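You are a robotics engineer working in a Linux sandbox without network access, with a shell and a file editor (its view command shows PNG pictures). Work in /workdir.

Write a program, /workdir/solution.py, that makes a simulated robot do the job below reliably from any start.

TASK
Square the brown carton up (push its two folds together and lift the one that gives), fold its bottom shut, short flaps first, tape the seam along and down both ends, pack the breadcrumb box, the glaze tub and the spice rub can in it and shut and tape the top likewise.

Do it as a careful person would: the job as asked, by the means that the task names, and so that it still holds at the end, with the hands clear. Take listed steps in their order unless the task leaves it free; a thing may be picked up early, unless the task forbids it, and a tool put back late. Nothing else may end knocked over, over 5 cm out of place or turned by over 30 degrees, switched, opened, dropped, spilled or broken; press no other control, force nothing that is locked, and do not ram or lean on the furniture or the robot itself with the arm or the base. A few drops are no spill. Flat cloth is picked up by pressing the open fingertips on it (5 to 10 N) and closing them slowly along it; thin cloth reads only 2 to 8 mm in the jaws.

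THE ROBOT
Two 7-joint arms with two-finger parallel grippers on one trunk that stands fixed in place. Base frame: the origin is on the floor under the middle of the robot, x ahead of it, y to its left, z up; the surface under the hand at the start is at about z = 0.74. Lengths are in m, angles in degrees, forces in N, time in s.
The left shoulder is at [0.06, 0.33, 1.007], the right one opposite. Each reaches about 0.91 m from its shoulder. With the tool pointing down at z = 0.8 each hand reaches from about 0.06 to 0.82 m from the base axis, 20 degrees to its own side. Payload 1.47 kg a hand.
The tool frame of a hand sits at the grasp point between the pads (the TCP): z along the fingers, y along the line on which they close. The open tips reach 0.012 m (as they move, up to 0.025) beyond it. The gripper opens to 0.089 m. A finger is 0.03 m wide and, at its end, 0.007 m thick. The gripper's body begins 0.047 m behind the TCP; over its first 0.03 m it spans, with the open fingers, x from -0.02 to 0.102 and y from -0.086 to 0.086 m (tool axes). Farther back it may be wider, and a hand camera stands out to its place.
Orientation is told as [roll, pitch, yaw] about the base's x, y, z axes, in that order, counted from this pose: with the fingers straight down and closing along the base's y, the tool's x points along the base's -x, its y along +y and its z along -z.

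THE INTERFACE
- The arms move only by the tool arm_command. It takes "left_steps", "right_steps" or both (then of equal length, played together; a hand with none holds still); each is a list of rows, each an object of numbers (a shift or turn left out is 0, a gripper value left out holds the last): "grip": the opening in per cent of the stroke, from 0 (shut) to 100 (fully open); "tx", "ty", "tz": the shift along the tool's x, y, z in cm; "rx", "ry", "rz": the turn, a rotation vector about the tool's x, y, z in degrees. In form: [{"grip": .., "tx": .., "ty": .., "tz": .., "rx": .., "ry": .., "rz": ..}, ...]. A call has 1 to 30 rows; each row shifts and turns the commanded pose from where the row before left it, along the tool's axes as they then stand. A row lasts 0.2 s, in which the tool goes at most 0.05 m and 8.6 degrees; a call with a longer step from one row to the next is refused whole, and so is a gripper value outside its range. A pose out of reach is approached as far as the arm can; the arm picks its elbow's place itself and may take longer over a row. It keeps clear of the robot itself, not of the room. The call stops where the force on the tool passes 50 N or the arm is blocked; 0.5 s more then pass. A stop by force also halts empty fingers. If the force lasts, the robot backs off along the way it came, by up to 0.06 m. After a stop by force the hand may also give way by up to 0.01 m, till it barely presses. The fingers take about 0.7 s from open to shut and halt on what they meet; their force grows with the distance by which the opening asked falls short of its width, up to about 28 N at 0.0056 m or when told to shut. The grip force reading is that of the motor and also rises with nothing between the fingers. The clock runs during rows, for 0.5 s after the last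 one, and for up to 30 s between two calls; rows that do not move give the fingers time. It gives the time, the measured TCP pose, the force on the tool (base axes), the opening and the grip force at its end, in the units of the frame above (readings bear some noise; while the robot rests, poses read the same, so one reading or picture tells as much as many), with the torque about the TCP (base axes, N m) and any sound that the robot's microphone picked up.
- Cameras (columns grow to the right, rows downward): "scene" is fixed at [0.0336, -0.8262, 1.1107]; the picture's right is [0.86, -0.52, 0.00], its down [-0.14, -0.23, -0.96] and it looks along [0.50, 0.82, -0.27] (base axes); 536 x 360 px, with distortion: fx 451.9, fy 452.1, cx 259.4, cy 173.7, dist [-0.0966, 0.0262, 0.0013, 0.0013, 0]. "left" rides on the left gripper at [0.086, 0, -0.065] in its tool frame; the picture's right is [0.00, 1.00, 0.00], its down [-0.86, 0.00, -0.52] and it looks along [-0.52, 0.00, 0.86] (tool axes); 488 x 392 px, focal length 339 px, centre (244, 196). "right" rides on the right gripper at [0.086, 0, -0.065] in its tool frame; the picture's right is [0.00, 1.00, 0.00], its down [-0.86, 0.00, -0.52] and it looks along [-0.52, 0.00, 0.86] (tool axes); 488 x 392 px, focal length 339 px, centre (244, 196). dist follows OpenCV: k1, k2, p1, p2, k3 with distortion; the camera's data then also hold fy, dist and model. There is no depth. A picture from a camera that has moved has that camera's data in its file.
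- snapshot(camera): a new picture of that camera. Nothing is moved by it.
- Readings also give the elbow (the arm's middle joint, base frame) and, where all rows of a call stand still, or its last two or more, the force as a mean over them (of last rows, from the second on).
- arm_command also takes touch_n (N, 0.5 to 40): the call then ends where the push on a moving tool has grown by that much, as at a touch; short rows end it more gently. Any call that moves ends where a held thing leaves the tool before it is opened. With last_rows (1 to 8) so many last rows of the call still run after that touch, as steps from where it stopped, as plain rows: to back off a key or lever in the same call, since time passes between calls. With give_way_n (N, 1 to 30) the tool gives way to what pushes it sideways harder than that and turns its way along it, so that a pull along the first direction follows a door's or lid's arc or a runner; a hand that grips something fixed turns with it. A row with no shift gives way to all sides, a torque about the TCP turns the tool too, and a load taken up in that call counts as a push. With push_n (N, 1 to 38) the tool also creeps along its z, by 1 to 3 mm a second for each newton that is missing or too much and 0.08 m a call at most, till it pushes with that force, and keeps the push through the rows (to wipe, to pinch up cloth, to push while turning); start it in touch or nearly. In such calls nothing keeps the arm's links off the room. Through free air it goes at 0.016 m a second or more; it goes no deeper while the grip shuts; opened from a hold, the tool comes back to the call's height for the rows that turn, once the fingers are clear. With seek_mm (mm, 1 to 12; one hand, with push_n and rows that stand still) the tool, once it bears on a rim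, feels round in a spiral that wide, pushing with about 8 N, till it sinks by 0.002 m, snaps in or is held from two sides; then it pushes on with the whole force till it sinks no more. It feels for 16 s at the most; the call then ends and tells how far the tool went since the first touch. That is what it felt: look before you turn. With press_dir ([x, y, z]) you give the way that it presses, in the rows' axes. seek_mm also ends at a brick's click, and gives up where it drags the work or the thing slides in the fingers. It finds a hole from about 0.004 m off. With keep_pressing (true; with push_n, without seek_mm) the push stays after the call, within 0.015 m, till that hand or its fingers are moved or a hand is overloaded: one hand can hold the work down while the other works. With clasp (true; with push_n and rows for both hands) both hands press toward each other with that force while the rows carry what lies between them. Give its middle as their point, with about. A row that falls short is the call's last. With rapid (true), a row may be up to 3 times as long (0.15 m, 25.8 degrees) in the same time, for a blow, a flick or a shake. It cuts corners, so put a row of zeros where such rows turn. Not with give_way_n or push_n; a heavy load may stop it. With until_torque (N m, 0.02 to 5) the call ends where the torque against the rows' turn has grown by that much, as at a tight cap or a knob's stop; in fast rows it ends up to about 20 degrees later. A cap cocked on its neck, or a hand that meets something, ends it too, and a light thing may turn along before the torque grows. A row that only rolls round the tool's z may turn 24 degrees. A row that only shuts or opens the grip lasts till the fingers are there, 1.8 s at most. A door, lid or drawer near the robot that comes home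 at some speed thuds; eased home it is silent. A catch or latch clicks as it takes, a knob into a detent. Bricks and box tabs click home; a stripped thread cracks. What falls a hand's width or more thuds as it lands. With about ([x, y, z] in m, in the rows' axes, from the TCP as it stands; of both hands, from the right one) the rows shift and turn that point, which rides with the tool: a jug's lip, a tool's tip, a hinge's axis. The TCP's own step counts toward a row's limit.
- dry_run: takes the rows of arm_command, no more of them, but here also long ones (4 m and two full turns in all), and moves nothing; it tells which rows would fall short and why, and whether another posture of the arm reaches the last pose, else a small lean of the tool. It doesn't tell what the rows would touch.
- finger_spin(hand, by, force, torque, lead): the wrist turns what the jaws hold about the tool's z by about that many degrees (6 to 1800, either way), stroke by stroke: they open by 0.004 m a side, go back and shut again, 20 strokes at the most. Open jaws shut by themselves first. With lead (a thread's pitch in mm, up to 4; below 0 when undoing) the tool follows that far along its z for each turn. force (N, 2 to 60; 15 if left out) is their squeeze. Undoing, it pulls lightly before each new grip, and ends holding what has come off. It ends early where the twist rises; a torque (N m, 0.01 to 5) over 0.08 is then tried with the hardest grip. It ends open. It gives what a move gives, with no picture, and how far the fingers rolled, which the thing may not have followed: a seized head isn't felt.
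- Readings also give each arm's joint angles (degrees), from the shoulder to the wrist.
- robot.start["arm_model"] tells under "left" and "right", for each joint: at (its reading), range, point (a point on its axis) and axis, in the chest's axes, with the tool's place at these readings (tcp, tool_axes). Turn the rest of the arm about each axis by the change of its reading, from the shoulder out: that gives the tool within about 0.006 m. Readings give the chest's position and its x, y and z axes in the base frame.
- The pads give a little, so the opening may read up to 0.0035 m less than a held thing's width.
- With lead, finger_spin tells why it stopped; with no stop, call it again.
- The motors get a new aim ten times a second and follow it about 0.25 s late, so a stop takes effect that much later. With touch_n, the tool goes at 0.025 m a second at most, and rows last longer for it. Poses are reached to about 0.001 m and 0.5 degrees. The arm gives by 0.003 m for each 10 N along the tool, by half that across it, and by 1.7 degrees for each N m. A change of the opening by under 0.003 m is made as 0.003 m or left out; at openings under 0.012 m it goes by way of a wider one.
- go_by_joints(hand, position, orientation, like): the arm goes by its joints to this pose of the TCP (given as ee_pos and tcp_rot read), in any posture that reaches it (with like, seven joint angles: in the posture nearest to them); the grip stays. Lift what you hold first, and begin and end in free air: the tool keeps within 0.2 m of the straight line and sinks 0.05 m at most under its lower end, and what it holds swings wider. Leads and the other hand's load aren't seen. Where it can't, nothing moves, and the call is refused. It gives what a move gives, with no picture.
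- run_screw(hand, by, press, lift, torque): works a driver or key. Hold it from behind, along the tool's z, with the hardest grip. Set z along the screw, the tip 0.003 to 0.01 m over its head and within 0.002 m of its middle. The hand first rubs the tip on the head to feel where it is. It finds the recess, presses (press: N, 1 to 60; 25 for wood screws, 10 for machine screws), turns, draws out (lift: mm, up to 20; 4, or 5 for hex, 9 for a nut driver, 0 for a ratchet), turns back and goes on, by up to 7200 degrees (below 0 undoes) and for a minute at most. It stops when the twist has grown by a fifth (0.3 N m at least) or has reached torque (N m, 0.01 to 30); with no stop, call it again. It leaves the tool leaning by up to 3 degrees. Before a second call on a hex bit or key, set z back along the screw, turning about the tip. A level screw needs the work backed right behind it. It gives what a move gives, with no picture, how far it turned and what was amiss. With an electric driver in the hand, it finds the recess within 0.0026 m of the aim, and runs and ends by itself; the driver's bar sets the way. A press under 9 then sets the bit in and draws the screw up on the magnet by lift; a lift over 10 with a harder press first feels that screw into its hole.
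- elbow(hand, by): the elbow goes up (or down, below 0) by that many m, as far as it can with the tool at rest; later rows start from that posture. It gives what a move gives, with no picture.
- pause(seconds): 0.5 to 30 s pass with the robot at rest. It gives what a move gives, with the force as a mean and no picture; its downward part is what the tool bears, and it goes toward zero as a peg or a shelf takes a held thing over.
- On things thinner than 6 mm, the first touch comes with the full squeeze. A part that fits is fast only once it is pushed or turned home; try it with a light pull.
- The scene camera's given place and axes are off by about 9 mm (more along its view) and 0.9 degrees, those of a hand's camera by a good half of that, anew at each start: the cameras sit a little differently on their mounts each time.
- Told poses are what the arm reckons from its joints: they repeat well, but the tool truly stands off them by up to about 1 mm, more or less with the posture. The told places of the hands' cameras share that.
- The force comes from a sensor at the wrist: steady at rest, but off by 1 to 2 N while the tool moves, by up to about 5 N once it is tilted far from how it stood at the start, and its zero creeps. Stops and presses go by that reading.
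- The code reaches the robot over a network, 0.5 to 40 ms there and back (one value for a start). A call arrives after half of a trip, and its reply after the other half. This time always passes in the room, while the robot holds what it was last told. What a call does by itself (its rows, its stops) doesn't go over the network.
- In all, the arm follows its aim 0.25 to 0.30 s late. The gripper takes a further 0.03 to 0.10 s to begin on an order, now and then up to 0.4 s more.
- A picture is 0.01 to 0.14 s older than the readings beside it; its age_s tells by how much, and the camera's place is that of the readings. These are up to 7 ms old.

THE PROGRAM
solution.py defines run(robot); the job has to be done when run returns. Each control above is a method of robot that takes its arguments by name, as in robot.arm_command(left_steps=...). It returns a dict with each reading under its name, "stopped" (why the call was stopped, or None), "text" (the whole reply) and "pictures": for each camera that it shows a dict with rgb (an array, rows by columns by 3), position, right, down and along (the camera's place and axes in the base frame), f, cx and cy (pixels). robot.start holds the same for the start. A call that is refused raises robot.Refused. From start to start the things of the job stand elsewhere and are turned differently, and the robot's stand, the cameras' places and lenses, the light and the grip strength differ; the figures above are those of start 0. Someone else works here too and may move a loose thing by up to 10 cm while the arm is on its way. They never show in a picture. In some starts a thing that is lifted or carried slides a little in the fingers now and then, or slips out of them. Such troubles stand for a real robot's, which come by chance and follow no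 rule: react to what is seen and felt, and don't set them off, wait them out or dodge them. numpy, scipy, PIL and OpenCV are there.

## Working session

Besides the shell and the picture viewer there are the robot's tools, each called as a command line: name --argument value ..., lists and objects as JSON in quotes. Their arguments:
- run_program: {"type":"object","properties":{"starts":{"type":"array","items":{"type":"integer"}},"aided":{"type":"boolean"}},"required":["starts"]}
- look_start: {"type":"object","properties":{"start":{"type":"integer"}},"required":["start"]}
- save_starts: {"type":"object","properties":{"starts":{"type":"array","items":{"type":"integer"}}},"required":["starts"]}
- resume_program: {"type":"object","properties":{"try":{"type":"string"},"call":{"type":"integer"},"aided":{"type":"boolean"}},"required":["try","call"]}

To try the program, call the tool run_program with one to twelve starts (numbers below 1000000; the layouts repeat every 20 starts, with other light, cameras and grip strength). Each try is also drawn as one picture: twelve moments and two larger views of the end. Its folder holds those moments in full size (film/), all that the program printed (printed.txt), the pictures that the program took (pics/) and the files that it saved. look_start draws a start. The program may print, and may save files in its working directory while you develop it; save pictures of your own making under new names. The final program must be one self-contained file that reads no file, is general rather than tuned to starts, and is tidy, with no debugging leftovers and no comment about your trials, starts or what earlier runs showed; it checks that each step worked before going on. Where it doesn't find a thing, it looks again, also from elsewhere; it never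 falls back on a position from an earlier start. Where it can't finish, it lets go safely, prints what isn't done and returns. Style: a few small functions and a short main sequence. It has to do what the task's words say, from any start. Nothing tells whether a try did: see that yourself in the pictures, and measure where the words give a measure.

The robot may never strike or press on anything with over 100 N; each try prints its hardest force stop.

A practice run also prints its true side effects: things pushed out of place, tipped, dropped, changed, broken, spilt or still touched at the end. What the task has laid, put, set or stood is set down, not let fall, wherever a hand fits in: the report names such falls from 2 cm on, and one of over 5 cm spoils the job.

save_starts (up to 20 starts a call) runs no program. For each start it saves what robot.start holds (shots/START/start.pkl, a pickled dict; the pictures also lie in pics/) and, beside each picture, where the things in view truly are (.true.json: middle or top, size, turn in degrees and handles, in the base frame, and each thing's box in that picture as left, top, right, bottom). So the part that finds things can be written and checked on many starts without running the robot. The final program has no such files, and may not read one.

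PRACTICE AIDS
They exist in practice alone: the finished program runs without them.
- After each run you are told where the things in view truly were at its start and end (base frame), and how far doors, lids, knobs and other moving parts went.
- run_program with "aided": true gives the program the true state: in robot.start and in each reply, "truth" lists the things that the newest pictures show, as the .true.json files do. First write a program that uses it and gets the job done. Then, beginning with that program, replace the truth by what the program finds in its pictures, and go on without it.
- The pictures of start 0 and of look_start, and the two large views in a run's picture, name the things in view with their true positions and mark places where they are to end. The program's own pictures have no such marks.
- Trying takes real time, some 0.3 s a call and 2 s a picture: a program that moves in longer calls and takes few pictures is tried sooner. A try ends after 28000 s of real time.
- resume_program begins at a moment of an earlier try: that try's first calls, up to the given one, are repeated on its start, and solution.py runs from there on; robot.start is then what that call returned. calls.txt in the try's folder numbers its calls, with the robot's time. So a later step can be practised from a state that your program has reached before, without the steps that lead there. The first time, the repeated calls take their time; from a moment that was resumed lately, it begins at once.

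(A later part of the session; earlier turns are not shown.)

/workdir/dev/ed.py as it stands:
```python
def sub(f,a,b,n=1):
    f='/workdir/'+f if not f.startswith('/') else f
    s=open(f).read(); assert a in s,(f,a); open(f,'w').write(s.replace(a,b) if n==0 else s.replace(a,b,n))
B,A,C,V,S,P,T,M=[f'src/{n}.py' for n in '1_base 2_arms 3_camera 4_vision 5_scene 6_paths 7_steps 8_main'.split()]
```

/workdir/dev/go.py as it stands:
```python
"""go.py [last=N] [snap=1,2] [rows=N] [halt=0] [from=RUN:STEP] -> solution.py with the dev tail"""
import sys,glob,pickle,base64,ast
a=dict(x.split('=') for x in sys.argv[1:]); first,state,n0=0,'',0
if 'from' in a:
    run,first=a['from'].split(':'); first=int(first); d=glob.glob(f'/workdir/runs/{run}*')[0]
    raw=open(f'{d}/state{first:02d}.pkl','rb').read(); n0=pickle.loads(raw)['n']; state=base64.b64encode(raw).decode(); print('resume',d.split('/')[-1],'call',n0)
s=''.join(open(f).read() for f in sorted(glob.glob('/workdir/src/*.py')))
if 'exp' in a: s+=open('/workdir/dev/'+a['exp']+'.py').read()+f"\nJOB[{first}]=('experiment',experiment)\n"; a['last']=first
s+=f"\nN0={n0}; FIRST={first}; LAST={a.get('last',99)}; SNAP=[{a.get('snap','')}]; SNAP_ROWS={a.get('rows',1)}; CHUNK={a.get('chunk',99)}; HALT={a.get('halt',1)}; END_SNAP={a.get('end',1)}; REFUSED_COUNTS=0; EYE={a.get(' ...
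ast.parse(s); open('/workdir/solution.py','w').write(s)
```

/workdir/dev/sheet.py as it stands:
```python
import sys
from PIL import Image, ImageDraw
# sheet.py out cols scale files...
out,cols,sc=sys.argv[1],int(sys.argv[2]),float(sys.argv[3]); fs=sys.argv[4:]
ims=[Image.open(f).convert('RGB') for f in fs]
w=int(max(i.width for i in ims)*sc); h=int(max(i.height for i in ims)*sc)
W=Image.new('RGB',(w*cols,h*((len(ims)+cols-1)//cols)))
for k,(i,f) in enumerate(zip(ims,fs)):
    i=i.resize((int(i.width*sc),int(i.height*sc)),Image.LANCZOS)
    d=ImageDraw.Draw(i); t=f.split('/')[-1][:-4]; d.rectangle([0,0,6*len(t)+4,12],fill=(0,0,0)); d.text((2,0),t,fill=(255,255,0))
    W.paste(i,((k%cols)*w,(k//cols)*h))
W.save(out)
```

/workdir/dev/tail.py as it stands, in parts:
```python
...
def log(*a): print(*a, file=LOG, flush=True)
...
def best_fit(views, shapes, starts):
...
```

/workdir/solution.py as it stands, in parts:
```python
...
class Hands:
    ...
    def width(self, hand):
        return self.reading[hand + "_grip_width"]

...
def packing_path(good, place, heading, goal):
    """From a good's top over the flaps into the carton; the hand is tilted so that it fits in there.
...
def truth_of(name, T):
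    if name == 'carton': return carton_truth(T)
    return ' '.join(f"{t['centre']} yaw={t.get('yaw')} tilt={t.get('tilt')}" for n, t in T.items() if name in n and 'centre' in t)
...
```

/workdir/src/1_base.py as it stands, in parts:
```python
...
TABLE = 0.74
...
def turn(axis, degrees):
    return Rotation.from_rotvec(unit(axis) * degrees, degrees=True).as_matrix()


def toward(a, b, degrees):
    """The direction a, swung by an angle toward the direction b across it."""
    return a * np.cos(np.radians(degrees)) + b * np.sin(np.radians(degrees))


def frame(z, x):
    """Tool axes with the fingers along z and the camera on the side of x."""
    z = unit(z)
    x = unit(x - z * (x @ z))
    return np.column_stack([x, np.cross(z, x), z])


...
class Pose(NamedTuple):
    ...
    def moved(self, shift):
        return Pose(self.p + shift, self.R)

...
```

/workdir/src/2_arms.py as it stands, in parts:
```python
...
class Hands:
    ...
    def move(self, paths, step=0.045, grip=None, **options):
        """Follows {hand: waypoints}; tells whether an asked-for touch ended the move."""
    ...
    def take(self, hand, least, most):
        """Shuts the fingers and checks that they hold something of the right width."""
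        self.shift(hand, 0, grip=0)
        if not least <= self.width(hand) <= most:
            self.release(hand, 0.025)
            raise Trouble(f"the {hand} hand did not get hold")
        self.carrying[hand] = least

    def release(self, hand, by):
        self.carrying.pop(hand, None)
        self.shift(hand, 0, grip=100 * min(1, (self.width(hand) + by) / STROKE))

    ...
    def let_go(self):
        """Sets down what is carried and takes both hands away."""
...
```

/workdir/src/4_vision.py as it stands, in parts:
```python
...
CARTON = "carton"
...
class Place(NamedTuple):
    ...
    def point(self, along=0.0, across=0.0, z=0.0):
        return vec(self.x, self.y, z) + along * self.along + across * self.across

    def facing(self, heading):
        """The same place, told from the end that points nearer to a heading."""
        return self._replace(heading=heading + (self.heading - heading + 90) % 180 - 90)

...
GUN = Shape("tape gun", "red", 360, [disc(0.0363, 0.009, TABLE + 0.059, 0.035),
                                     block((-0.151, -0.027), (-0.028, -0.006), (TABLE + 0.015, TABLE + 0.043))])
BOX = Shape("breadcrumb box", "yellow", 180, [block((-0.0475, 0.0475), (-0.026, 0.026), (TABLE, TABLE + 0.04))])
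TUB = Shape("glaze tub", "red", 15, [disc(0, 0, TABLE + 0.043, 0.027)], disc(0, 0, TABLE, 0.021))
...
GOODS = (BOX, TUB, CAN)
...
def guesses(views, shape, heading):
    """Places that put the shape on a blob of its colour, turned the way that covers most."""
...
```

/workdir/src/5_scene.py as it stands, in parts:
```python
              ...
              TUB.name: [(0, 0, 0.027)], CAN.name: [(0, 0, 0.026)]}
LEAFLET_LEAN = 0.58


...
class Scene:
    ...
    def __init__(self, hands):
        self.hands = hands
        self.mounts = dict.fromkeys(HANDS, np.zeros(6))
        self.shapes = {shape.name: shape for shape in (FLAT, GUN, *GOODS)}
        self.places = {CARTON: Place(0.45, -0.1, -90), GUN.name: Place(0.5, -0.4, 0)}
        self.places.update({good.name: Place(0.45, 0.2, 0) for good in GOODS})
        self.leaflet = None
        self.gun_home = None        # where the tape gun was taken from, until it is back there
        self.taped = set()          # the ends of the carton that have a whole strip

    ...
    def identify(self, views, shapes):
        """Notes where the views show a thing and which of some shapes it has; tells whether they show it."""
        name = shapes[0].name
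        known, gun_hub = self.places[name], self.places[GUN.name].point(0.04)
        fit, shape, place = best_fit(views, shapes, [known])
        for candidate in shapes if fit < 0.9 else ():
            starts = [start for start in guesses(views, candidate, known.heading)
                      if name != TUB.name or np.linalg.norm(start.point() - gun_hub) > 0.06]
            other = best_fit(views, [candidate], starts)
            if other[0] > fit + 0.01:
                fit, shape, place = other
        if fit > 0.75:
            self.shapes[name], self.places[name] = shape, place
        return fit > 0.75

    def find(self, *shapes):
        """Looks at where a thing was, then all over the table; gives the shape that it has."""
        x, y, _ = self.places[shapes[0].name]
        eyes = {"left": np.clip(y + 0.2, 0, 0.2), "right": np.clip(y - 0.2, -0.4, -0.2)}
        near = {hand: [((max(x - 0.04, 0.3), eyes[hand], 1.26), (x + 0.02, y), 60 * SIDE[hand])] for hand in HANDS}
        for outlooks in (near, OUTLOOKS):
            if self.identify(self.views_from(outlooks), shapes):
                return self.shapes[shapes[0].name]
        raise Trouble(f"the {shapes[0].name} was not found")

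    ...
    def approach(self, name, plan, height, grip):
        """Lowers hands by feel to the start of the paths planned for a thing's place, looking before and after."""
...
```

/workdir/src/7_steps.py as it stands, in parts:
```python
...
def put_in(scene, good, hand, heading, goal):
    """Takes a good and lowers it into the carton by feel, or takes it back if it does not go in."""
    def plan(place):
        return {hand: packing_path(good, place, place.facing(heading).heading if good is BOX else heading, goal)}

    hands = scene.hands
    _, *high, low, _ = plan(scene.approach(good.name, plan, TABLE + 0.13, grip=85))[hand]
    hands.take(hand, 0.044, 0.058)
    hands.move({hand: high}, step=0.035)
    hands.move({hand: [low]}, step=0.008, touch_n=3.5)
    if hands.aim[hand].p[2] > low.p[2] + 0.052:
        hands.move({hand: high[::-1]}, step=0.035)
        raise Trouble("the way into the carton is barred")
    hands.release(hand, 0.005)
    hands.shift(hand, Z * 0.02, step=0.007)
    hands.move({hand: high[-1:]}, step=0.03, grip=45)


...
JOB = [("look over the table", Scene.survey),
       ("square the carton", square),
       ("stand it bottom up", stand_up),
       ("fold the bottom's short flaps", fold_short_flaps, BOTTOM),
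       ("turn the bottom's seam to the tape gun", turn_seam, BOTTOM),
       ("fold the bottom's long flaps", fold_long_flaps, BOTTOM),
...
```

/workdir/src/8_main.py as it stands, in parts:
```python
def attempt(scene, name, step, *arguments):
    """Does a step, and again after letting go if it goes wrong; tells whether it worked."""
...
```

View /workdir/tmp/a.png

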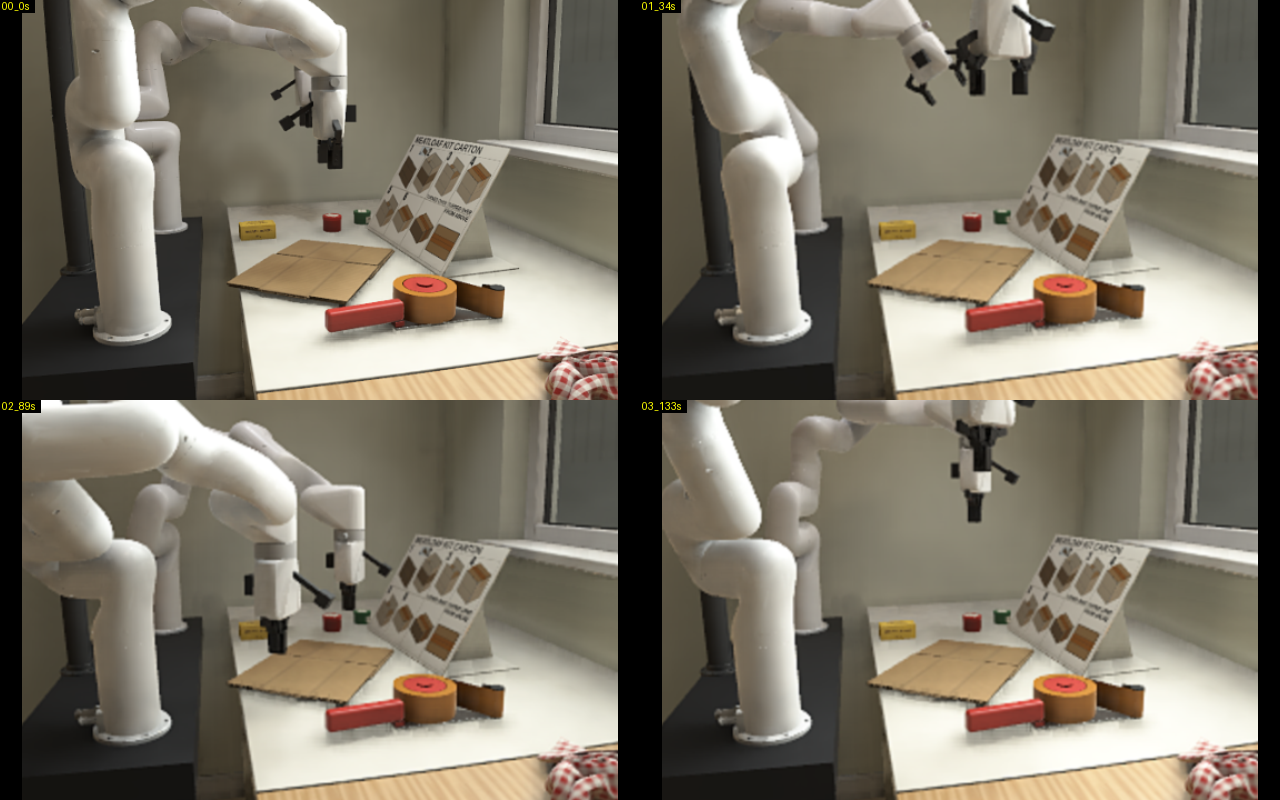

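```bash
cd /workdir && python3 dev/sheet.py tmp/a.png 2 1.4 runs/064_start51/pics/009_left.png runs/064_start51/film.png 2>&1 | tail -1; python3 dev/sheet.py tmp/a.png 1 2 runs/064_start51/pics/009_left.png
```

```text
(no output)
```

View /workdir/tmp/a.png

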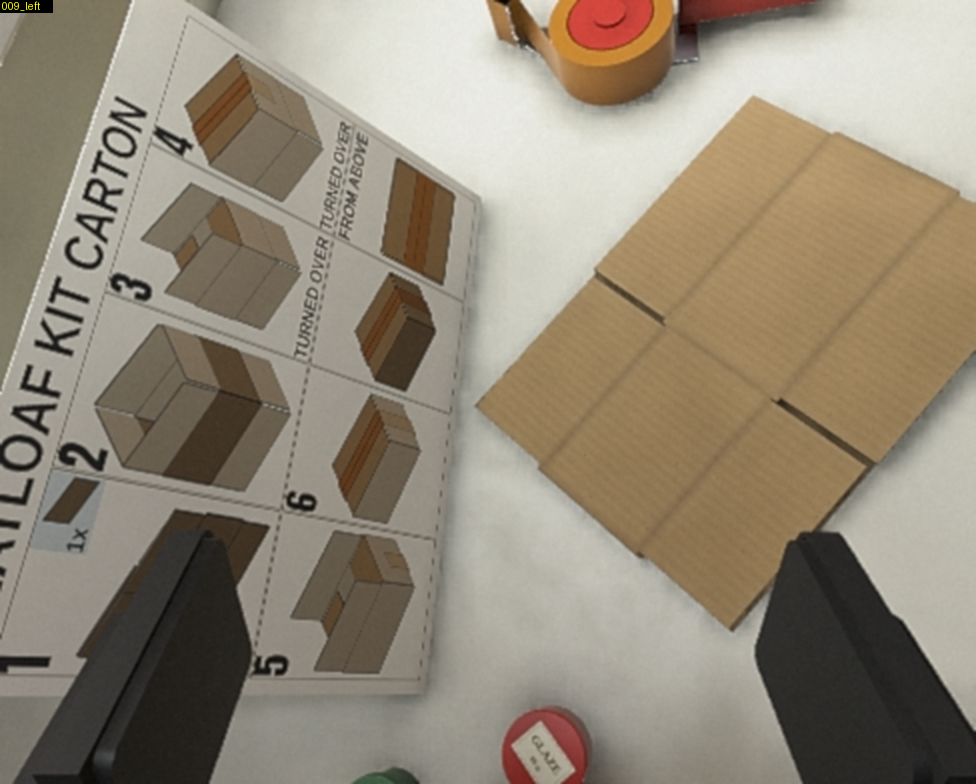

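View /workdir/runs/064_start43/film.png

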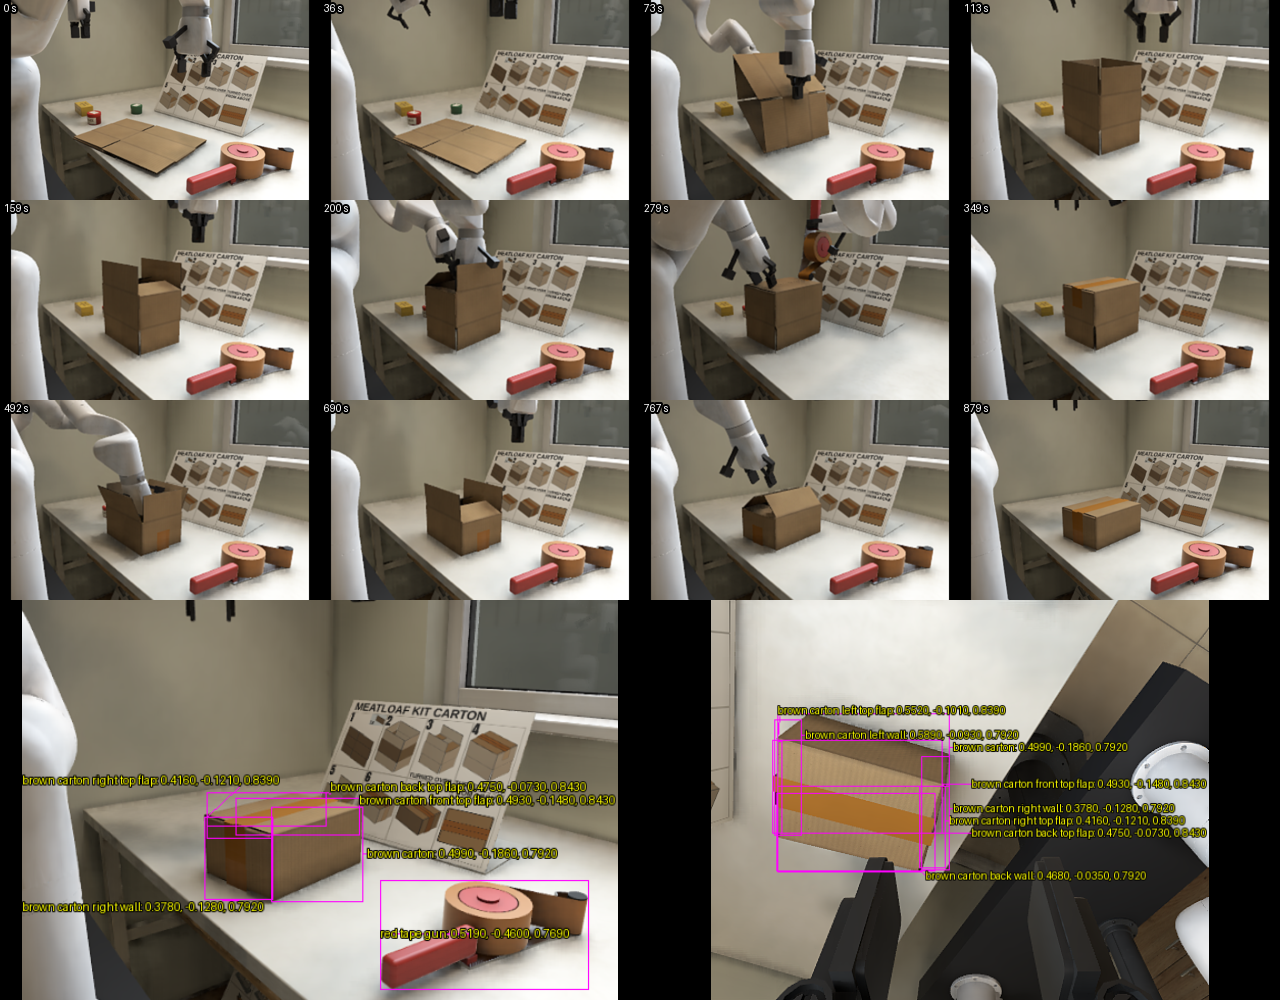

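```bash
cd /workdir
grep -l "slipped\|slid in" runs/0[56]*/log.txt; for f in $(grep -l "slipped" runs/0[56]*/log.txt); do echo == $f; grep -B2 "PRINT.*slipped" $f | cut -c1-200 | grep -v "PRINT\|!!!!\|^--"; done; echo; for d in runs/064*; do grep -h "FIT#" $d/log.txt | awk -v d=$(basename $d) '{for(i=1;i<=NF;i++) if($i ~ /\/[12]\]$/){f=$(i+1); if (f<0.55) print d, $0; break}}' | cut -c1-210; done
```

```text
runs/054_start2/log.txt
runs/056_start4/log.txt
runs/057_start26/log.txt
runs/059_start30/log.txt
runs/062_start21/log.txt
== runs/054_start2/log.txt
== runs/056_start4/log.txt
== runs/057_start26/log.txt
343 579.1 pack>take>shift left=1 |L [0.467 0.235 0.788] F[-0.5 -0.4 0. ] w51.2 STRAIN6 q[-4  6 15 151 -16 10 20] |R [0.42 -0.33  1.176] F[0.9 0.3 -0.9] w0.0
344 582.5 pack left=30 |L [0.454 0.128 0.987] F[-0.7 -0.5 -0.5] w0.0 |R [0.42 -0.33  1.176] F[1.  0.2 -1. ] w0.0 STOP stopped in row 15 (left hand): the held thing left the tool; the commanded pose is
== runs/062_start21/log.txt
354 591.2 pack>put_in>take>shift left=1 |L [0.633 0.358 0.791] F[-0.2 0.5 0.5] w54.0 |R [0.42 -0.33  1.178] F[-0.1 0.3 -0.3] w0.0 GRIP27.7
355 592.9 pack>put_in left=27 |L [0.633 0.358 0.936] F[-0.2 0.1 0.5] w0.0 |R [0.42 -0.33  1.178] F[-0.2 -0.1 -0.3] w0.0 STOP stopped in row 5 (left hand): the held thing left the tool; the commanded p
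378 634.3 pack>put_in>take>shift left=1 |L [0.627 0.359 0.791] F[-1.1 0.2 0.2] w54.0 |R [0.501 -0.33  1.211] F[-0.1 -0.1 -0.4] w0.0 GRIP27.7
379 636.1 pack>put_in left=27 |L [0.627 0.36 0.975] F[-0.9 0.1 0.3] w0.0 |R [0.501 -0.33  1.211] F[-0.1 -0.1 -0.2] w0.0 STOP stopped in row 6 (left hand): the held thing left the tool; the commanded p

064_start40    FIT#2 survey>identify tape gun[0/1] 0.36 [  0.538  -0.486 -41.524] from [ 0.5 -0.4  0. ] (9 views 0.3s) TRUE [0.405, -0.457, 0.769] yaw=36.0 tilt=0
064_start40    FIT#4 survey>identify breadcrumb box[0/1] 0.28 [0.359 0.227 0.214] from [0.45 0.2  0.  ] (9 views 0.2s) TRUE [0.248, 0.148, 0.76] yaw=167.0 tilt=0
064_start41    FIT#3 survey>identify breadcrumb box[0/1] 0.18 [ 0.328  0.251 -6.742] from [0.45 0.2  0.  ] (9 views 0.2s) TRUE [0.473, 0.094, 0.76] yaw=10.0 tilt=0
064_start41    FIT#5 survey>identify glaze tub[0/1] -0.00 [0.509 0.29  0.   ] from [0.45 0.2  0.  ] (9 views 0.3s) TRUE [0.627, 0.359, 0.761] yaw=16.0 tilt=0
064_start41    FIT#7 survey>identify spice rub can[0/1] 0.00 [0.51  0.287 0.   ] from [0.45 0.2  0.  ] (9 views 0.4s) TRUE [0.363, 0.246, 0.758] yaw=9.0 tilt=0
064_start41    FIT#21 stand_up>tumble>find>identify carton[0/1] 0.39 [ 0.462 -0.312  3.578] from [   0.593   -0.532 -120.   ] (2 views 0.5s) TRUE  mid=[ 0.414 -0.133  0.866] yaw=-90.0 tilt=90 bb=0 bt=0 bW=90 fb
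064_start41    FIT#22 stand_up>tumble>find>identify carton[0/1] 0.45 [   0.441   -0.15  -175.636] from [  0.619  -0.604 -30.   ] (2 views 0.6s) TRUE  mid=[ 0.414 -0.133  0.866] yaw=-90.0 tilt=90 bb=0 bt=0 bW=90
064_start42    FIT#3 survey>identify breadcrumb box[0/1] 0.33 [ 0.401  0.247 -0.725] from [0.45 0.2  0.  ] (9 views 0.2s) TRUE [0.269, 0.131, 0.76] yaw=-114.0 tilt=0
064_start42    FIT#5 survey>identify glaze tub[0/1] -0.00 [0.397 0.259 0.   ] from [0.45 0.2  0.  ] (9 views 0.2s) TRUE [0.442, 0.134, 0.761] yaw=12.0 tilt=0
064_start42    FIT#41 pack>put_in>still_there breadcrumb box[0/1] 0.33 [ 0.326 -0.038 57.421] from [ 0.267  0.13  64.957] (1 views 0.0s) TRUE [0.364, 0.145, 0.76] yaw=-119.0 tilt=0
064_start42    FIT#42 pack>put_in>find>identify breadcrumb box[0/1] -0.01 [ 0.268  0.131 69.02 ] from [ 0.267  0.13  64.957] (2 views 0.0s) TRUE [0.364, 0.145, 0.76] yaw=-119.0 tilt=0
064_start43    FIT#2 survey>identify tape gun[0/1] 0.02 [ 0.537 -0.344  0.806] from [ 0.5 -0.4  0. ] (9 views 0.3s) TRUE [0.51, -0.461, 0.769] yaw=-8.0 tilt=0
064_start43    FIT#4 survey>identify breadcrumb box[0/1] 0.49 [  0.394   0.224 -13.304] from [0.45 0.2  0.  ] (9 views 0.3s) TRUE [0.414, 0.238, 0.76] yaw=-94.0 tilt=0
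064_start43    FIT#6 survey>identify glaze tub[0/1] -0.00 [0.484 0.224 0.   ] from [0.45 0.2  0.  ] (9 views 0.2s) TRUE [0.397, 0.092, 0.761] yaw=-76.0 tilt=0
064_start43    FIT#8 survey>identify spice rub can[0/1] -0.00 [0.476 0.224 0.   ] from [0.45 0.2  0.  ] (9 views 0.3s) TRUE [0.599, 0.102, 0.758] yaw=-159.0 tilt=0
064_start43    FIT#17 stand_up>tumble>find>identify carton[0/1] 0.51 [   0.493   -0.154 -178.228] from [  0.662  -0.6   -15.   ] (2 views 0.8s) TRUE  mid=[ 0.46  -0.132  0.866] yaw=-89.0 tilt=90 bb=0 bt=0 bW=91
064_start43    FIT#49 pack>put_in>still_there glaze tub[0/1] 0.44 [ 0.319  0.111 -7.5  ] from [ 0.396  0.091 -7.5  ] (1 views 0.0s) TRUE [0.484, 0.137, 0.761] yaw=-78.0 tilt=0
064_start43    FIT#50 pack>put_in>find>identify glaze tub[0/1] -0.00 [ 0.401  0.092 -7.5  ] from [ 0.396  0.091 -7.5  ] (2 views 0.1s) TRUE [0.484, 0.137, 0.761] yaw=-78.0 tilt=0
064_start44    FIT#3 survey>identify breadcrumb box[0/1] -0.07 [0.429 0.389 2.793] from [0.45 0.2  0.  ] (9 views 0.3s) TRUE [0.52, 0.402, 0.76] yaw=174.0 tilt=0
064_start44    FIT#6 survey>identify spice rub can[0/1] -0.00 [0.421 0.274 0.   ] from [0.45 0.2  0.  ] (9 views 0.3s) TRUE [0.377, 0.39, 0.758] yaw=138.0 tilt=0
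064_start44    FIT#17 stand_up>tumble>find>identify carton[0/1] 0.51 [   0.47    -0.122 -179.177] from [   0.284   -0.269 -120.   ] (2 views 1.1s) TRUE  mid=[ 0.455 -0.112  0.866] yaw=-90.0 tilt=90 bb=0 bt=0 bW
064_start45    FIT#2 survey>identify tape gun[0/1] -0.00 [ 0.513 -0.371 -2.18 ] from [ 0.5 -0.4  0. ] (9 views 0.2s) TRUE [0.459, -0.484, 0.769] yaw=10.0 tilt=0
064_start45    FIT#5 survey>identify glaze tub[0/1] -0.00 [0.53  0.284 0.   ] from [0.45 0.2  0.  ] (9 views 0.2s) TRUE [0.491, 0.086, 0.761] yaw=125.0 tilt=0
064_start46    FIT#4 survey>identify glaze tub[0/1] -0.00 [0.519 0.283 0.   ] from [0.45 0.2  0.  ] (9 views 0.3s) TRUE [0.356, 0.104, 0.761] yaw=-39.0 tilt=0
064_start47    FIT#2 survey>identify tape gun[0/1] 0.36 [  0.548  -0.477 -40.442] from [ 0.5 -0.4  0. ] (9 views 0.3s) TRUE [0.409, -0.434, 0.769] yaw=10.0 tilt=0
064_start47    FIT#5 survey>identify glaze tub[0/1] -0.00 [0.526 0.281 0.   ] from [0.45 0.2  0.  ] (9 views 0.3s) TRUE [0.319, 0.246, 0.761] yaw=2.0 tilt=0
064_start47    FIT#7 survey>identify spice rub can[0/1] -0.00 [0.515 0.285 0.   ] from [0.45 0.2  0.  ] (9 views 0.4s) TRUE [0.436, 0.328, 0.758] yaw=100.0 tilt=0
064_start49    FIT#3 survey>identify breadcrumb box[0/1] 0.25 [0.358 0.248 3.898] from [0.45 0.2  0.  ] (9 views 0.3s) TRUE [0.364, 0.116, 0.76] yaw=-106.0 tilt=0
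064_start49    FIT#5 survey>identify glaze tub[0/1] -0.00 [0.538 0.279 0.   ] from [0.45 0.2  0.  ] (9 views 0.3s) TRUE [0.506, 0.123, 0.761] yaw=-120.0 tilt=0
064_start49    FIT#7 survey>identify spice rub can[0/1] -0.00 [0.534 0.28  0.   ] from [0.45 0.2  0.  ] (9 views 0.3s) TRUE [0.343, 0.245, 0.758] yaw=16.0 tilt=0
064_start50    FIT#2 survey>identify tape gun[0/1] 0.25 [  0.55   -0.404 -24.69 ] from [ 0.5 -0.4  0. ] (9 views 0.2s) TRUE [0.409, -0.384, 0.769] yaw=10.0 tilt=0
064_start50    FIT#5 survey>identify glaze tub[0/1] -0.00 [0.373 0.237 0.   ] from [0.45 0.2  0.  ] (9 views 0.2s) TRUE [0.411, 0.372, 0.761] yaw=154.0 tilt=0
064_start50    FIT#7 survey>identify spice rub can[0/1] 0.00 [0.369 0.234 0.   ] from [0.45 0.2  0.  ] (9 views 0.3s) TRUE [0.547, 0.333, 0.758] yaw=-40.0 tilt=0
064_start50    FIT#16 stand_up>tumble>find>identify carton[0/1] 0.45 [   0.372   -0.135 -178.968] from [   0.559   -0.497 -120.   ] (2 views 1.0s) TRUE  mid=[ 0.341 -0.112  0.866] yaw=-90.0 tilt=90 bb=0 bt=0 bW
```

```bash
cd /workdir && cat > tmp/e.py <<'EOF'
exec(open('dev/ed.py').read())
sub(S,'''        self.places = {CARTON: Place(0.45, -0.1, -90), GUN.name: Place(0.5, -0.4, 0)}
        self.places.update({good.name: Place(0.45, 0.2, 0) for good in GOODS})
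''','''        self.places = {}
''')
sub(S,'''        known, gun_hub = self.places[name], self.places[GUN.name].point(0.04)
        fit, shape, place = best_fit(views, shapes, [known])
        for candidate in shapes if fit < 0.9 else ():
            starts = [start for start in guesses(views, candidate, known.heading)
                      if name != TUB.name or np.linalg.norm(start.point() - gun_hub) > 0.06]
''','''        known = self.places.get(name)
        fit, shape, place = best_fit(views, shapes, [known] if known else [])
        for candidate in shapes if fit < 0.9 else ():
            starts = guesses(views, candidate, known.heading if known else -90)
            if name == TUB.name:        # the gun's hub is round and red too
                starts = [start for start in starts
                          if np.linalg.norm(start.point() - self.places[GUN.name].point(0.04)) > 0.06]
''')
sub(S,'''        x, y, _ = self.places[shapes[0].name]
''','''        x, y, _ = self.places.get(shapes[0].name, TABLE_MIDDLE)
''')
sub(S,'''LEAFLET_LEAN = 0.58
''','''TABLE_MIDDLE = Place(0.45, 0, 0)
LEAFLET_LEAN = 0.58
''')
sub(T,"hands.take(hand, 0.044, 0.058)","hands.take(hand, 0.031, 0.06)      # it may lie on its side after a fall")
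EOF
python3 tmp/e.py; cat > dev/x1.py <<'EOF'

def topple(scene, good, hand='left'):
    hands = scene.hands
    def plan(place):
        heading = place.facing(-10).heading if good is BOX else 0
        R = frame(-Z, toward(X, Y, heading)); p = place.point(z=good.solids[0][:, 2].max() + 0.006)
        tilted = Pose(p + Z * 0.03, turn(R[:, 0], -62) @ R)
        return {hand: [Pose(p, R), Pose(p + Z * 0.05, R), tilted, tilted.moved(Z * 0.12)]}
    path = plan(scene.approach(good.name, plan, TABLE + 0.13, grip=85))[hand]
    hands.take(hand, .03, .06); hands.move({hand: path[1:3]}, step=.02); hands.release(hand, .02); hands.move({hand: path[3:]})
def experiment(scene):
    for good in GOODS:
        try: topple(scene, good)
        except Trouble as e: log('TOPPLE', e); scene.hands.let_go()
    for good in GOODS:
        try: scene.find(good)
        except Trouble as e: log('FIND', e)
    for n in (11, 12, 13): attempt(scene, *PACKS[n])
PACKS = list(JOB)
EOF
python3 dev/go.py halt=0 shows=0 end=1 from=064_start44:11 exp=x1
```

```text
resume 064_start44 call 293
```

```bash
cd /workdir && cat > dev/x1.py <<'EOF'

def topple(scene, good, hand='left'):
    hands = scene.hands
    def plan(place):
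        heading = place.facing(0).heading if good is BOX else -20
        R = frame(-Z, toward(X, Y, heading)); p = place.point(z=good.solids[0][:, 2].max() + 0.006)
        tilted = Pose(p + Z * 0.04, turn(R[:, 0], 60) @ R)
        return {hand: [Pose(p, R), Pose(p + Z * 0.05, R), tilted, tilted.moved(Z * 0.12)]}
    path = plan(scene.approach(good.name, plan, TABLE + 0.13, grip=85))[hand]
    hands.take(hand, .03, .06); hands.move({hand: path[1:3]}, step=.02); hands.release(hand, .02); hands.move({hand: path[3:]})
def lift(scene, good, hand='left'):
    hands = scene.hands
    def plan(place):
        heading = place.facing(0).heading if good is BOX else -45
        return {hand: packing_path(good, place, heading, place._replace(heading=heading))}
    path = plan(scene.approach(good.name, plan, TABLE + 0.13, grip=85))[hand]
    hands.take(hand, .031, .06); hands.move({hand: path[1:2]}, step=.035); scene.hands.robot.snapshot(camera=hand)
    log('LIFTED', good.name, hands.width(hand), truth_of(good.name, TRUTH))
    hands.move({hand: path[:1]}, step=.035); hands.release(hand, .005); hands.move({hand: path[1:2]})
def experiment(scene):
    for good in GOODS:
        for f in (topple, lambda s, g: s.find(g), lift):
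            try: f(scene, good)
            except Trouble as e: log('FAILED', f.__name__, e); scene.hands.let_go()
EOF
python3 - <<'EOF'
import re
s=open('/workdir/dev/go.py').read()
if 'at=' not in s:
    s=s.replace("""f"\\nJOB[{first}]=('experiment',experiment)\\n"; a['last']=first""","""f"\\nJOB[{a.get('at',first)}]=('experiment',experiment)\\n"; a['last']=a.get('at',first)  # at=N""")
    open('/workdir/dev/go.py','w').write(s)
EOF
python3 dev/go.py halt=0 shows=0 end=1 exp=x1 at=1; grep -n "JOB\[1\]" solution.py
```

```text
1565:JOB[1]=('experiment',experiment)
```

run_program --starts '[44,47,19]' --aided true

```text
start 44: the program ran to its end; ended at 210 s after 125 calls; force stops 0; side effects: glaze tub was let fall 4 cm into its place; spice rub can was let fall 5 cm into its place; picture: runs/066_start44/film.png
truly, at the start (base frame, m): brown carton middle [0.421, 0.042, 0.742], turned -96.0 degrees; breadcrumb box middle [0.52, 0.402, 0.76], turned 174.0 degrees; brown carton inside top [0.377, 0.046, 0.818], turned -96.0 degrees; glaze tub middle [0.533, 0.195, 0.761], turned 77.0 degrees; spice rub can middle [0.377, 0.39, 0.758], turned 138.0 degrees; brown carton back top flap middle [0.494, -0.116, 0.751], turned to 0.0 degrees (shut 90.0, open 0.0); brown carton back wall middle [0.406, -0.107, 0.751], turned to 178.0 degrees (shut 90.0, open 0.0); brown carton front top flap middle [0.509, 0.033, 0.742], turned to 0.0 degrees (shut 90.0, open 0.0); brown carton left top flap middle [0.509, 0.063, 0.748], turned to 0.0 degrees (shut 90.0, open 0.0); brown carton left wall middle [0.424, 0.072, 0.748], turned to 2.0 degrees (shut 90.0, open 0.0); brown carton back bottom flap middle [0.318, -0.098, 0.751], turned to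 0.0 degrees (shut 90.0, open 0.0); brown carton front bottom flap middle [0.333, 0.051, 0.742], turned to 0.0 degrees (shut 90.0, open 0.0); brown carton left bottom flap middle [0.34, 0.08, 0.748], turned to 0.0 degrees (shut 90.0, open 0.0); carton leaflet middle [0.795, -0.094, 0.873], turned -91.0 degrees; red tape gun middle [0.52, -0.402, 0.769], turned -1.0 degrees
truly, at the end (base frame, m): breadcrumb box middle [0.524, 0.434, 0.76], turned 173.0 degrees; brown carton inside top [0.377, 0.046, 0.818], turned -96.0 degrees; glaze tub middle [0.607, 0.199, 0.761], turned 79.0 degrees; spice rub can middle [0.383, 0.415, 0.758], turned 135.0 degrees; brown carton left bottom flap middle [0.34, 0.08, 0.748], turned to 0.0 degrees (shut 90.0, open 0.0); brown carton left wall middle [0.424, 0.072, 0.748], turned to 2.0 degrees (shut 90.0, open 0.0); brown carton left top flap middle [0.509, 0.063, 0.748], turned to 0.0 degrees (shut 90.0, open 0.0); brown carton front bottom flap middle [0.333, 0.051, 0.742], turned to 0.0 degrees (shut 90.0, open 0.0)
truly, parts that move: brown carton back top flap turns from 90 (shut) to 0 (open) degrees: 0 at the start, 0 to 0 on the way, 0 at the end; brown carton back wall turns from 90 (shut) to 0 (open) degrees: 178 at the start, 178 to 178 on the way, 178 at the end; brown carton front top flap turns from 90 (shut) to 0 (open) degrees: 0 at the start, 0 to 0 on the way, 0 at the end; brown carton left top flap turns from 90 (shut) to 0 (open) degrees: 0 at the start, 0 to 0 on the way, 0 at the end; brown carton left wall turns from 90 (shut) to 0 (open) degrees: 2 at the start, 2 to 2 on the way, 2 at the end; brown carton back bottom flap turns from 90 (shut) to 0 (open) degrees: 0 at the start, 0 to 0 on the way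, 0 at the end; brown carton front bottom flap turns from 90 (shut) to 0 (open) degrees: 0 at the start, 0 to 0 on the way, 0 at the end; brown carton left bottom flap turns from 90 (shut) to 0 (open) degrees: 0 at the start, 0 to 0 on the way, 0 at the end

start 47: the program ran to its end; ended at 169 s after 102 calls; force stops 0; side effects: breadcrumb box was let fall 5 cm into its place; spice rub can was let fall 5 cm into its place; picture: runs/066_start47/film.png
truly, at the start (base frame, m): brown carton middle [0.363, -0.042, 0.742], turned -86.0 degrees; breadcrumb box middle [0.489, 0.178, 0.76], turned 96.0 degrees; brown carton inside top [0.318, -0.045, 0.818], turned -86.0 degrees; glaze tub middle [0.319, 0.246, 0.761], turned 2.0 degrees; spice rub can middle [0.436, 0.328, 0.758], turned 100.0 degrees; brown carton back top flap middle [0.462, -0.185, 0.751], turned to 0.0 degrees (shut 90.0, open 0.0); brown carton right top flap middle [0.46, -0.216, 0.744], turned to -0.0 degrees (shut 90.0, open 0.0); carton leaflet middle [0.684, -0.098, 0.873], turned -90.0 degrees; brown carton front top flap middle [0.452, -0.036, 0.742], turned to 0.0 degrees (shut 90.0, open 0.0); brown carton back wall middle [0.373, -0.191, 0.751], turned to 178.0 degrees (shut 90.0, open 0.0); brown carton left top flap middle [0.446, -0.006, 0.748], turned to 0.0 degrees (shut 90.0, open 0.0); brown carton right wall middle [0.375, -0.221, 0.744], turned to 2.0 degrees (shut 90.0, open 0.0); brown carton left wall middle [0.361, -0.012, 0.748], turned to 2.0 degrees (shut 90.0, open 0.0); brown carton back bottom flap middle [0.284, -0.197, 0.751], turned to 0.0 degrees (shut 90.0, open 0.0); brown carton right bottom flap middle [0.29, -0.227, 0.744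], turned to -0.0 degrees (shut 90.0, open 0.0); brown carton front bottom flap middle [0.274, -0.048, 0.742], turned to 0.0 degrees (shut 90.0, open 0.0)
truly, at the end (base frame, m): breadcrumb box middle [0.52, 0.181, 0.76], turned 95.0 degrees; brown carton inside top [0.318, -0.045, 0.818], turned -86.0 degrees; glaze tub middle [0.322, 0.264, 0.761], turned 5.0 degrees; spice rub can middle [0.438, 0.345, 0.758], turned 96.0 degrees; brown carton left top flap middle [0.446, -0.006, 0.748], turned to 0.0 degrees (shut 90.0, open 0.0); brown carton left wall middle [0.361, -0.012, 0.748], turned to 2.0 degrees (shut 90.0, open 0.0); brown carton front top flap middle [0.452, -0.036, 0.742], turned to 0.0 degrees (shut 90.0, open 0.0)
truly, parts that move: brown carton back top flap turns from 90 (shut) to 0 (open) degrees: 0 at the start, 0 to 0 on the way, 0 at the end; brown carton right top flap turns from 90 (shut) to 0 (open) degrees: -0 at the start, -0 to -0 on the way, -0 at the end; brown carton front top flap turns from 90 (shut) to 0 (open) degrees: 0 at the start, 0 to 0 on the way, 0 at the end; brown carton back wall turns from 90 (shut) to 0 (open) degrees: 178 at the start, 178 to 178 on the way, 178 at the end; brown carton left top flap turns from 90 (shut) to 0 (open) degrees: 0 at the start, 0 to 0 on the way, 0 at the end; brown carton right wall turns from 90 (shut) to 0 (open) degrees: 2 at the start, 2 to 2 on the way, 2 at the end; brown carton left wall turns from 90 (shut) to 0 (open) degrees: 2 at the start, 2 to 2 on the way, 2 at the end; brown carton back bottom flap turns from 90 (shut) to 0 (open) degrees: 0 at the start, 0 to 0 on the way, 0 at the end

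start 19: the program ran to its end; ended at 185 s after 112 calls; force stops 0; side effects: breadcrumb box was let fall 5 cm into its place; picture: runs/066_start19/film.png
truly, at the start (base frame, m): brown carton middle [0.536, 0.066, 0.742], turned -82.0 degrees; breadcrumb box middle [0.544, 0.357, 0.76], turned -170.0 degrees; brown carton inside top [0.491, 0.06, 0.818], turned -82.0 degrees; glaze tub middle [0.369, 0.251, 0.761], turned -141.0 degrees; spice rub can middle [0.487, 0.272, 0.758], turned 171.0 degrees; brown carton back bottom flap middle [0.468, -0.094, 0.751], turned to 0.0 degrees (shut 90.0, open 0.0); brown carton back wall middle [0.556, -0.082, 0.751], turned to 178.0 degrees (shut 90.0, open 0.0); brown carton front bottom flap middle [0.448, 0.054, 0.742], turned to 0.0 degrees (shut 90.0, open 0.0); brown carton left bottom flap middle [0.447, 0.084, 0.748], turned to 0.0 degrees (shut 90.0, open 0.0); brown carton left wall middle [0.531, 0.096, 0.748], turned to 2.0 degrees (shut 90.0, open 0.0); brown carton right bottom flap middle [0.477, -0.124, 0.744], turned to -0.0 degrees (shut 90.0, open 0.0); brown carton back top flap middle [0.644, -0.07, 0.751], turned to 0.0 degrees (shut 90.0, open 0.0); brown carton left top flap middle [0.615, 0.108, 0.748], turned to 0.0 degrees (shut 90.0, open 0.0); brown carton front top flap middle [0.623, 0.079, 0.742], turned to 0.0 degrees (shut 90.0, open 0.0); brown carton right top flap middle [0.645, -0.1, 0.744], turned to -0.0 degrees (shut 90.0, open 0.0); carton leaflet middle [0.781, 0.045, 0.873], turned -84.0 degrees
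truly, at the end (base frame, m): breadcrumb box middle [0.539, 0.385, 0.76], turned -169.0 degrees; brown carton inside top [0.491, 0.06, 0.818], turned -82.0 degrees; glaze tub middle [0.396, 0.33, 0.761], turned -136.0 degrees; spice rub can middle [0.497, 0.296, 0.758], turned 168.0 degrees; brown carton left wall middle [0.531, 0.096, 0.748], turned to 2.0 degrees (shut 90.0, open 0.0); brown carton left bottom flap middle [0.447, 0.084, 0.748], turned to 0.0 degrees (shut 90.0, open 0.0); brown carton left top flap middle [0.615, 0.108, 0.748], turned to 0.0 degrees (shut 90.0, open 0.0); brown carton front bottom flap middle [0.448, 0.054, 0.742], turned to 0.0 degrees (shut 90.0, open 0.0); brown carton front top flap middle [0.623, 0.079, 0.742], turned to 0.0 degrees (shut 90.0, open 0.0); carton leaflet middle [0.781, 0.045, 0.873], turned -84.0 degrees; red tape gun middle [0.486, -0.3, 0.769], turned 14.0 degrees; brown carton back wall middle [0.556, -0.082, 0.751], turned to 178.0 degrees (shut 90.0, open 0.0)
truly, parts that move: brown carton back bottom flap turns from 90 (shut) to 0 (open) degrees: 0 at the start, 0 to 0 on the way, 0 at the end; brown carton back wall turns from 90 (shut) to 0 (open) degrees: 178 at the start, 178 to 178 on the way, 178 at the end; brown carton front bottom flap turns from 90 (shut) to 0 (open) degrees: 0 at the start, 0 to 0 on the way, 0 at the end; brown carton left bottom flap turns from 90 (shut) to 0 (open) degrees: 0 at the start, 0 to 0 on the way, 0 at the end; brown carton left wall turns from 90 (shut) to 0 (open) degrees: 2 at the start, 2 to 2 on the way, 2 at the end; brown carton right bottom flap turns from 90 (shut) to 0 (open) degrees: -0 at the start, -0 to -0 on the way, -0 at the end; brown carton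 back top flap turns from 90 (shut) to 0 (open) degrees: 0 at the start, 0 to 0 on the way, 0 at the end; brown carton left top flap turns from 90 (shut) to 0 (open) degrees: 0 at the start, 0 to 0 on the way, 0 at the end
```

```bash
cd /workdir && for d in runs/066*; do echo "== $d"; grep -h "FAILED\|LIFTED\|PRINT\|!!!!\|<lambda>\|experiment>find>identify\|survey>identify" $d/log.txt | sed 's/ from \[[^]]*\]//' | cut -c1-190; done; grep -n "TABLE_MIDDLE\|0.031, 0.06" src/*.py
```

```text
== runs/066_start19
   FIT#1 survey>identify carton[0/1] 0.99 [  0.547  -0.009 -81.625] (9 views 1.8s) TRUE  mid=[ 0.546 -0.008  0.746] yaw=-82.0 tilt=0 bb=0 bW=178 fb=0 ft=0 lb=0 lt=0 lW=2 rb=-0 rW=2
   FIT#2 survey>identify tape gun[0/1] 0.98 [ 0.488 -0.299 15.371] (9 views 0.6s) TRUE [0.486, -0.3, 0.769] yaw=14.0 tilt=0
   FIT#3 survey>identify breadcrumb box[0/1] 0.91 [   0.545    0.358 -168.656] (9 views 0.6s) TRUE [0.544, 0.357, 0.76] yaw=-170.0 tilt=0
   FIT#4 survey>identify glaze tub[0/1] 0.98 [  0.37   0.25 -97.5 ] (9 views 0.4s) TRUE [0.369, 0.251, 0.761] yaw=-141.0 tilt=0
   FIT#5 survey>identify spice rub can[0/1] 0.96 [  0.487   0.271 -97.5  ] (9 views 0.2s) TRUE [0.487, 0.272, 0.758] yaw=171.0 tilt=0
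   FIT#8 experiment>find>identify breadcrumb box[0/1] 0.94 [   0.539    0.387 -168.67 ] (2 views 0.1s) TRUE [0.538, 0.386, 0.76] yaw=-169.0 tilt=0
LIFTED breadcrumb box 0.0511 [0.539, 0.386, 0.959] yaw=-169.0 tilt=0
   FIT#16 experiment>find>identify glaze tub[0/1] 0.93 [  0.396   0.326 -97.5  ] (2 views 0.1s) TRUE [0.396, 0.329, 0.761] yaw=-136.0 tilt=0
LIFTED glaze tub 0.0539 [0.396, 0.329, 0.961] yaw=-136.0 tilt=0
   FIT#21 experiment>find>identify spice rub can[0/1] 0.93 [  0.498   0.294 -97.5  ] (2 views 0.1s) TRUE [0.498, 0.297, 0.758] yaw=168.0 tilt=0
LIFTED spice rub can 0.0514 [0.497, 0.297, 0.957] yaw=168.0 tilt=0
== runs/066_start44
   FIT#1 survey>identify carton[0/1] 0.94 [  0.411  -0.034 -95.572] (9 views 2.3s) TRUE  mid=[ 0.413 -0.033  0.746] yaw=-96.0 tilt=0 bt=0 bW=178 fb=0 ft=0 lb=0 lt=0 lW=2 rb=-0 rt=-0 rW=2
   FIT#2 survey>identify tape gun[0/1] 0.96 [ 0.52  -0.403  0.454] (9 views 1.0s) TRUE [0.52, -0.402, 0.769] yaw=-1.0 tilt=0
   FIT#3 survey>identify breadcrumb box[0/1] 0.96 [   0.519    0.405 -184.763] (9 views 0.3s) TRUE [0.52, 0.402, 0.76] yaw=174.0 tilt=0
   FIT#4 survey>identify glaze tub[0/1] 0.98 [  0.532   0.196 -97.5  ] (9 views 1.1s) TRUE [0.533, 0.195, 0.761] yaw=77.0 tilt=0
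   FIT#5 survey>identify spice rub can[0/1] 0.97 [  0.374   0.39  -97.5  ] (9 views 0.2s) TRUE [0.377, 0.39, 0.758] yaw=138.0 tilt=0
   FIT#8 experiment>find>identify breadcrumb box[0/1] 0.91 [   0.524    0.435 -186.912] (2 views 0.1s) TRUE [0.524, 0.434, 0.76] yaw=174.0 tilt=0
LIFTED breadcrumb box 0.0511 [0.523, 0.435, 0.959] yaw=173.0 tilt=0
   FIT#17 experiment>find>identify glaze tub[0/1] 0.94 [   0.607    0.2   -105.   ] (2 views 0.1s) TRUE [0.607, 0.199, 0.761] yaw=79.0 tilt=0
LIFTED glaze tub 0.054 [0.608, 0.198, 0.96] yaw=79.0 tilt=0
   FIT#26 experiment>find>identify spice rub can[0/1] 0.91 [  0.383   0.414 -97.5  ] (2 views 0.1s) TRUE [0.384, 0.417, 0.758] yaw=135.0 tilt=0
LIFTED spice rub can 0.0516 [0.384, 0.415, 0.958] yaw=135.0 tilt=0
== runs/066_start47
   FIT#1 survey>identify carton[0/1] 0.99 [  0.365  -0.119 -86.08 ] (9 views 3.0s) TRUE  mid=[ 0.368 -0.117  0.746] yaw=-86.0 tilt=0 bb=0 bt=0 bW=178 ft=0 lt=0 lW=2 rb=-0 rt=-0 rW=2
   FIT#2 survey>identify tape gun[0/1] 0.98 [ 0.408 -0.434 11.599] (9 views 0.3s) TRUE [0.409, -0.434, 0.769] yaw=10.0 tilt=0
   FIT#3 survey>identify breadcrumb box[0/1] 0.95 [  0.489   0.178 -84.253] (9 views 0.5s) TRUE [0.489, 0.178, 0.76] yaw=96.0 tilt=0
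   FIT#4 survey>identify glaze tub[0/1] 0.96 [  0.32    0.244 -97.5  ] (9 views 0.3s) TRUE [0.319, 0.246, 0.761] yaw=2.0 tilt=0
   FIT#5 survey>identify spice rub can[0/1] 0.97 [  0.436   0.325 -97.5  ] (9 views 0.2s) TRUE [0.436, 0.328, 0.758] yaw=100.0 tilt=0
   FIT#8 experiment>find>identify breadcrumb box[0/1] 0.94 [  0.519   0.181 -85.568] (2 views 0.1s) TRUE [0.519, 0.181, 0.76] yaw=96.0 tilt=0
LIFTED breadcrumb box 0.0512 [0.519, 0.181, 0.96] yaw=96.0 tilt=0
   FIT#13 experiment>find>identify glaze tub[0/1] 0.93 [  0.323   0.263 -97.5  ] (2 views 0.1s) TRUE [0.325, 0.266, 0.761] yaw=6.0 tilt=0
LIFTED glaze tub 0.0536 [0.322, 0.264, 0.961] yaw=5.0 tilt=0
   FIT#18 experiment>find>identify spice rub can[0/1] 0.91 [  0.439   0.343 -97.5  ] (2 views 0.1s) TRUE [0.44, 0.347, 0.758] yaw=96.0 tilt=0
LIFTED spice rub can 0.0515 [0.437, 0.345, 0.958] yaw=96.0 tilt=0
src/5_scene.py:11:TABLE_MIDDLE = Place(0.45, 0, 0)
src/5_scene.py:107:        x, y, _ = self.places.get(shapes[0].name, TABLE_MIDDLE)
src/7_steps.py:297:    hands.take(hand, 0.031, 0.06)      # it may lie on its side after a fall
```

```bash
cd /workdir && sed -i 's/tilted = Pose(p + Z \* 0.04, turn(R\[:, 0\], 60) @ R)/tilted = Pose(p + Z * 0.075, turn(R[:, 0], 92) @ R)/; s/Pose(p + Z \* 0.05, R), tilted/Pose(p + Z * 0.075, R), tilted/; s/hands.release(hand, .02); hands.move({hand: path\[3:\]})/hands.release(hand, .035); hands.move({hand: [backed(path[2], .05)]}); hands.move({hand: path[3:]})/' dev/x1.py && python3 dev/go.py halt=0 shows=0 end=1 exp=x1 at=1
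```

```text
(no output)
```

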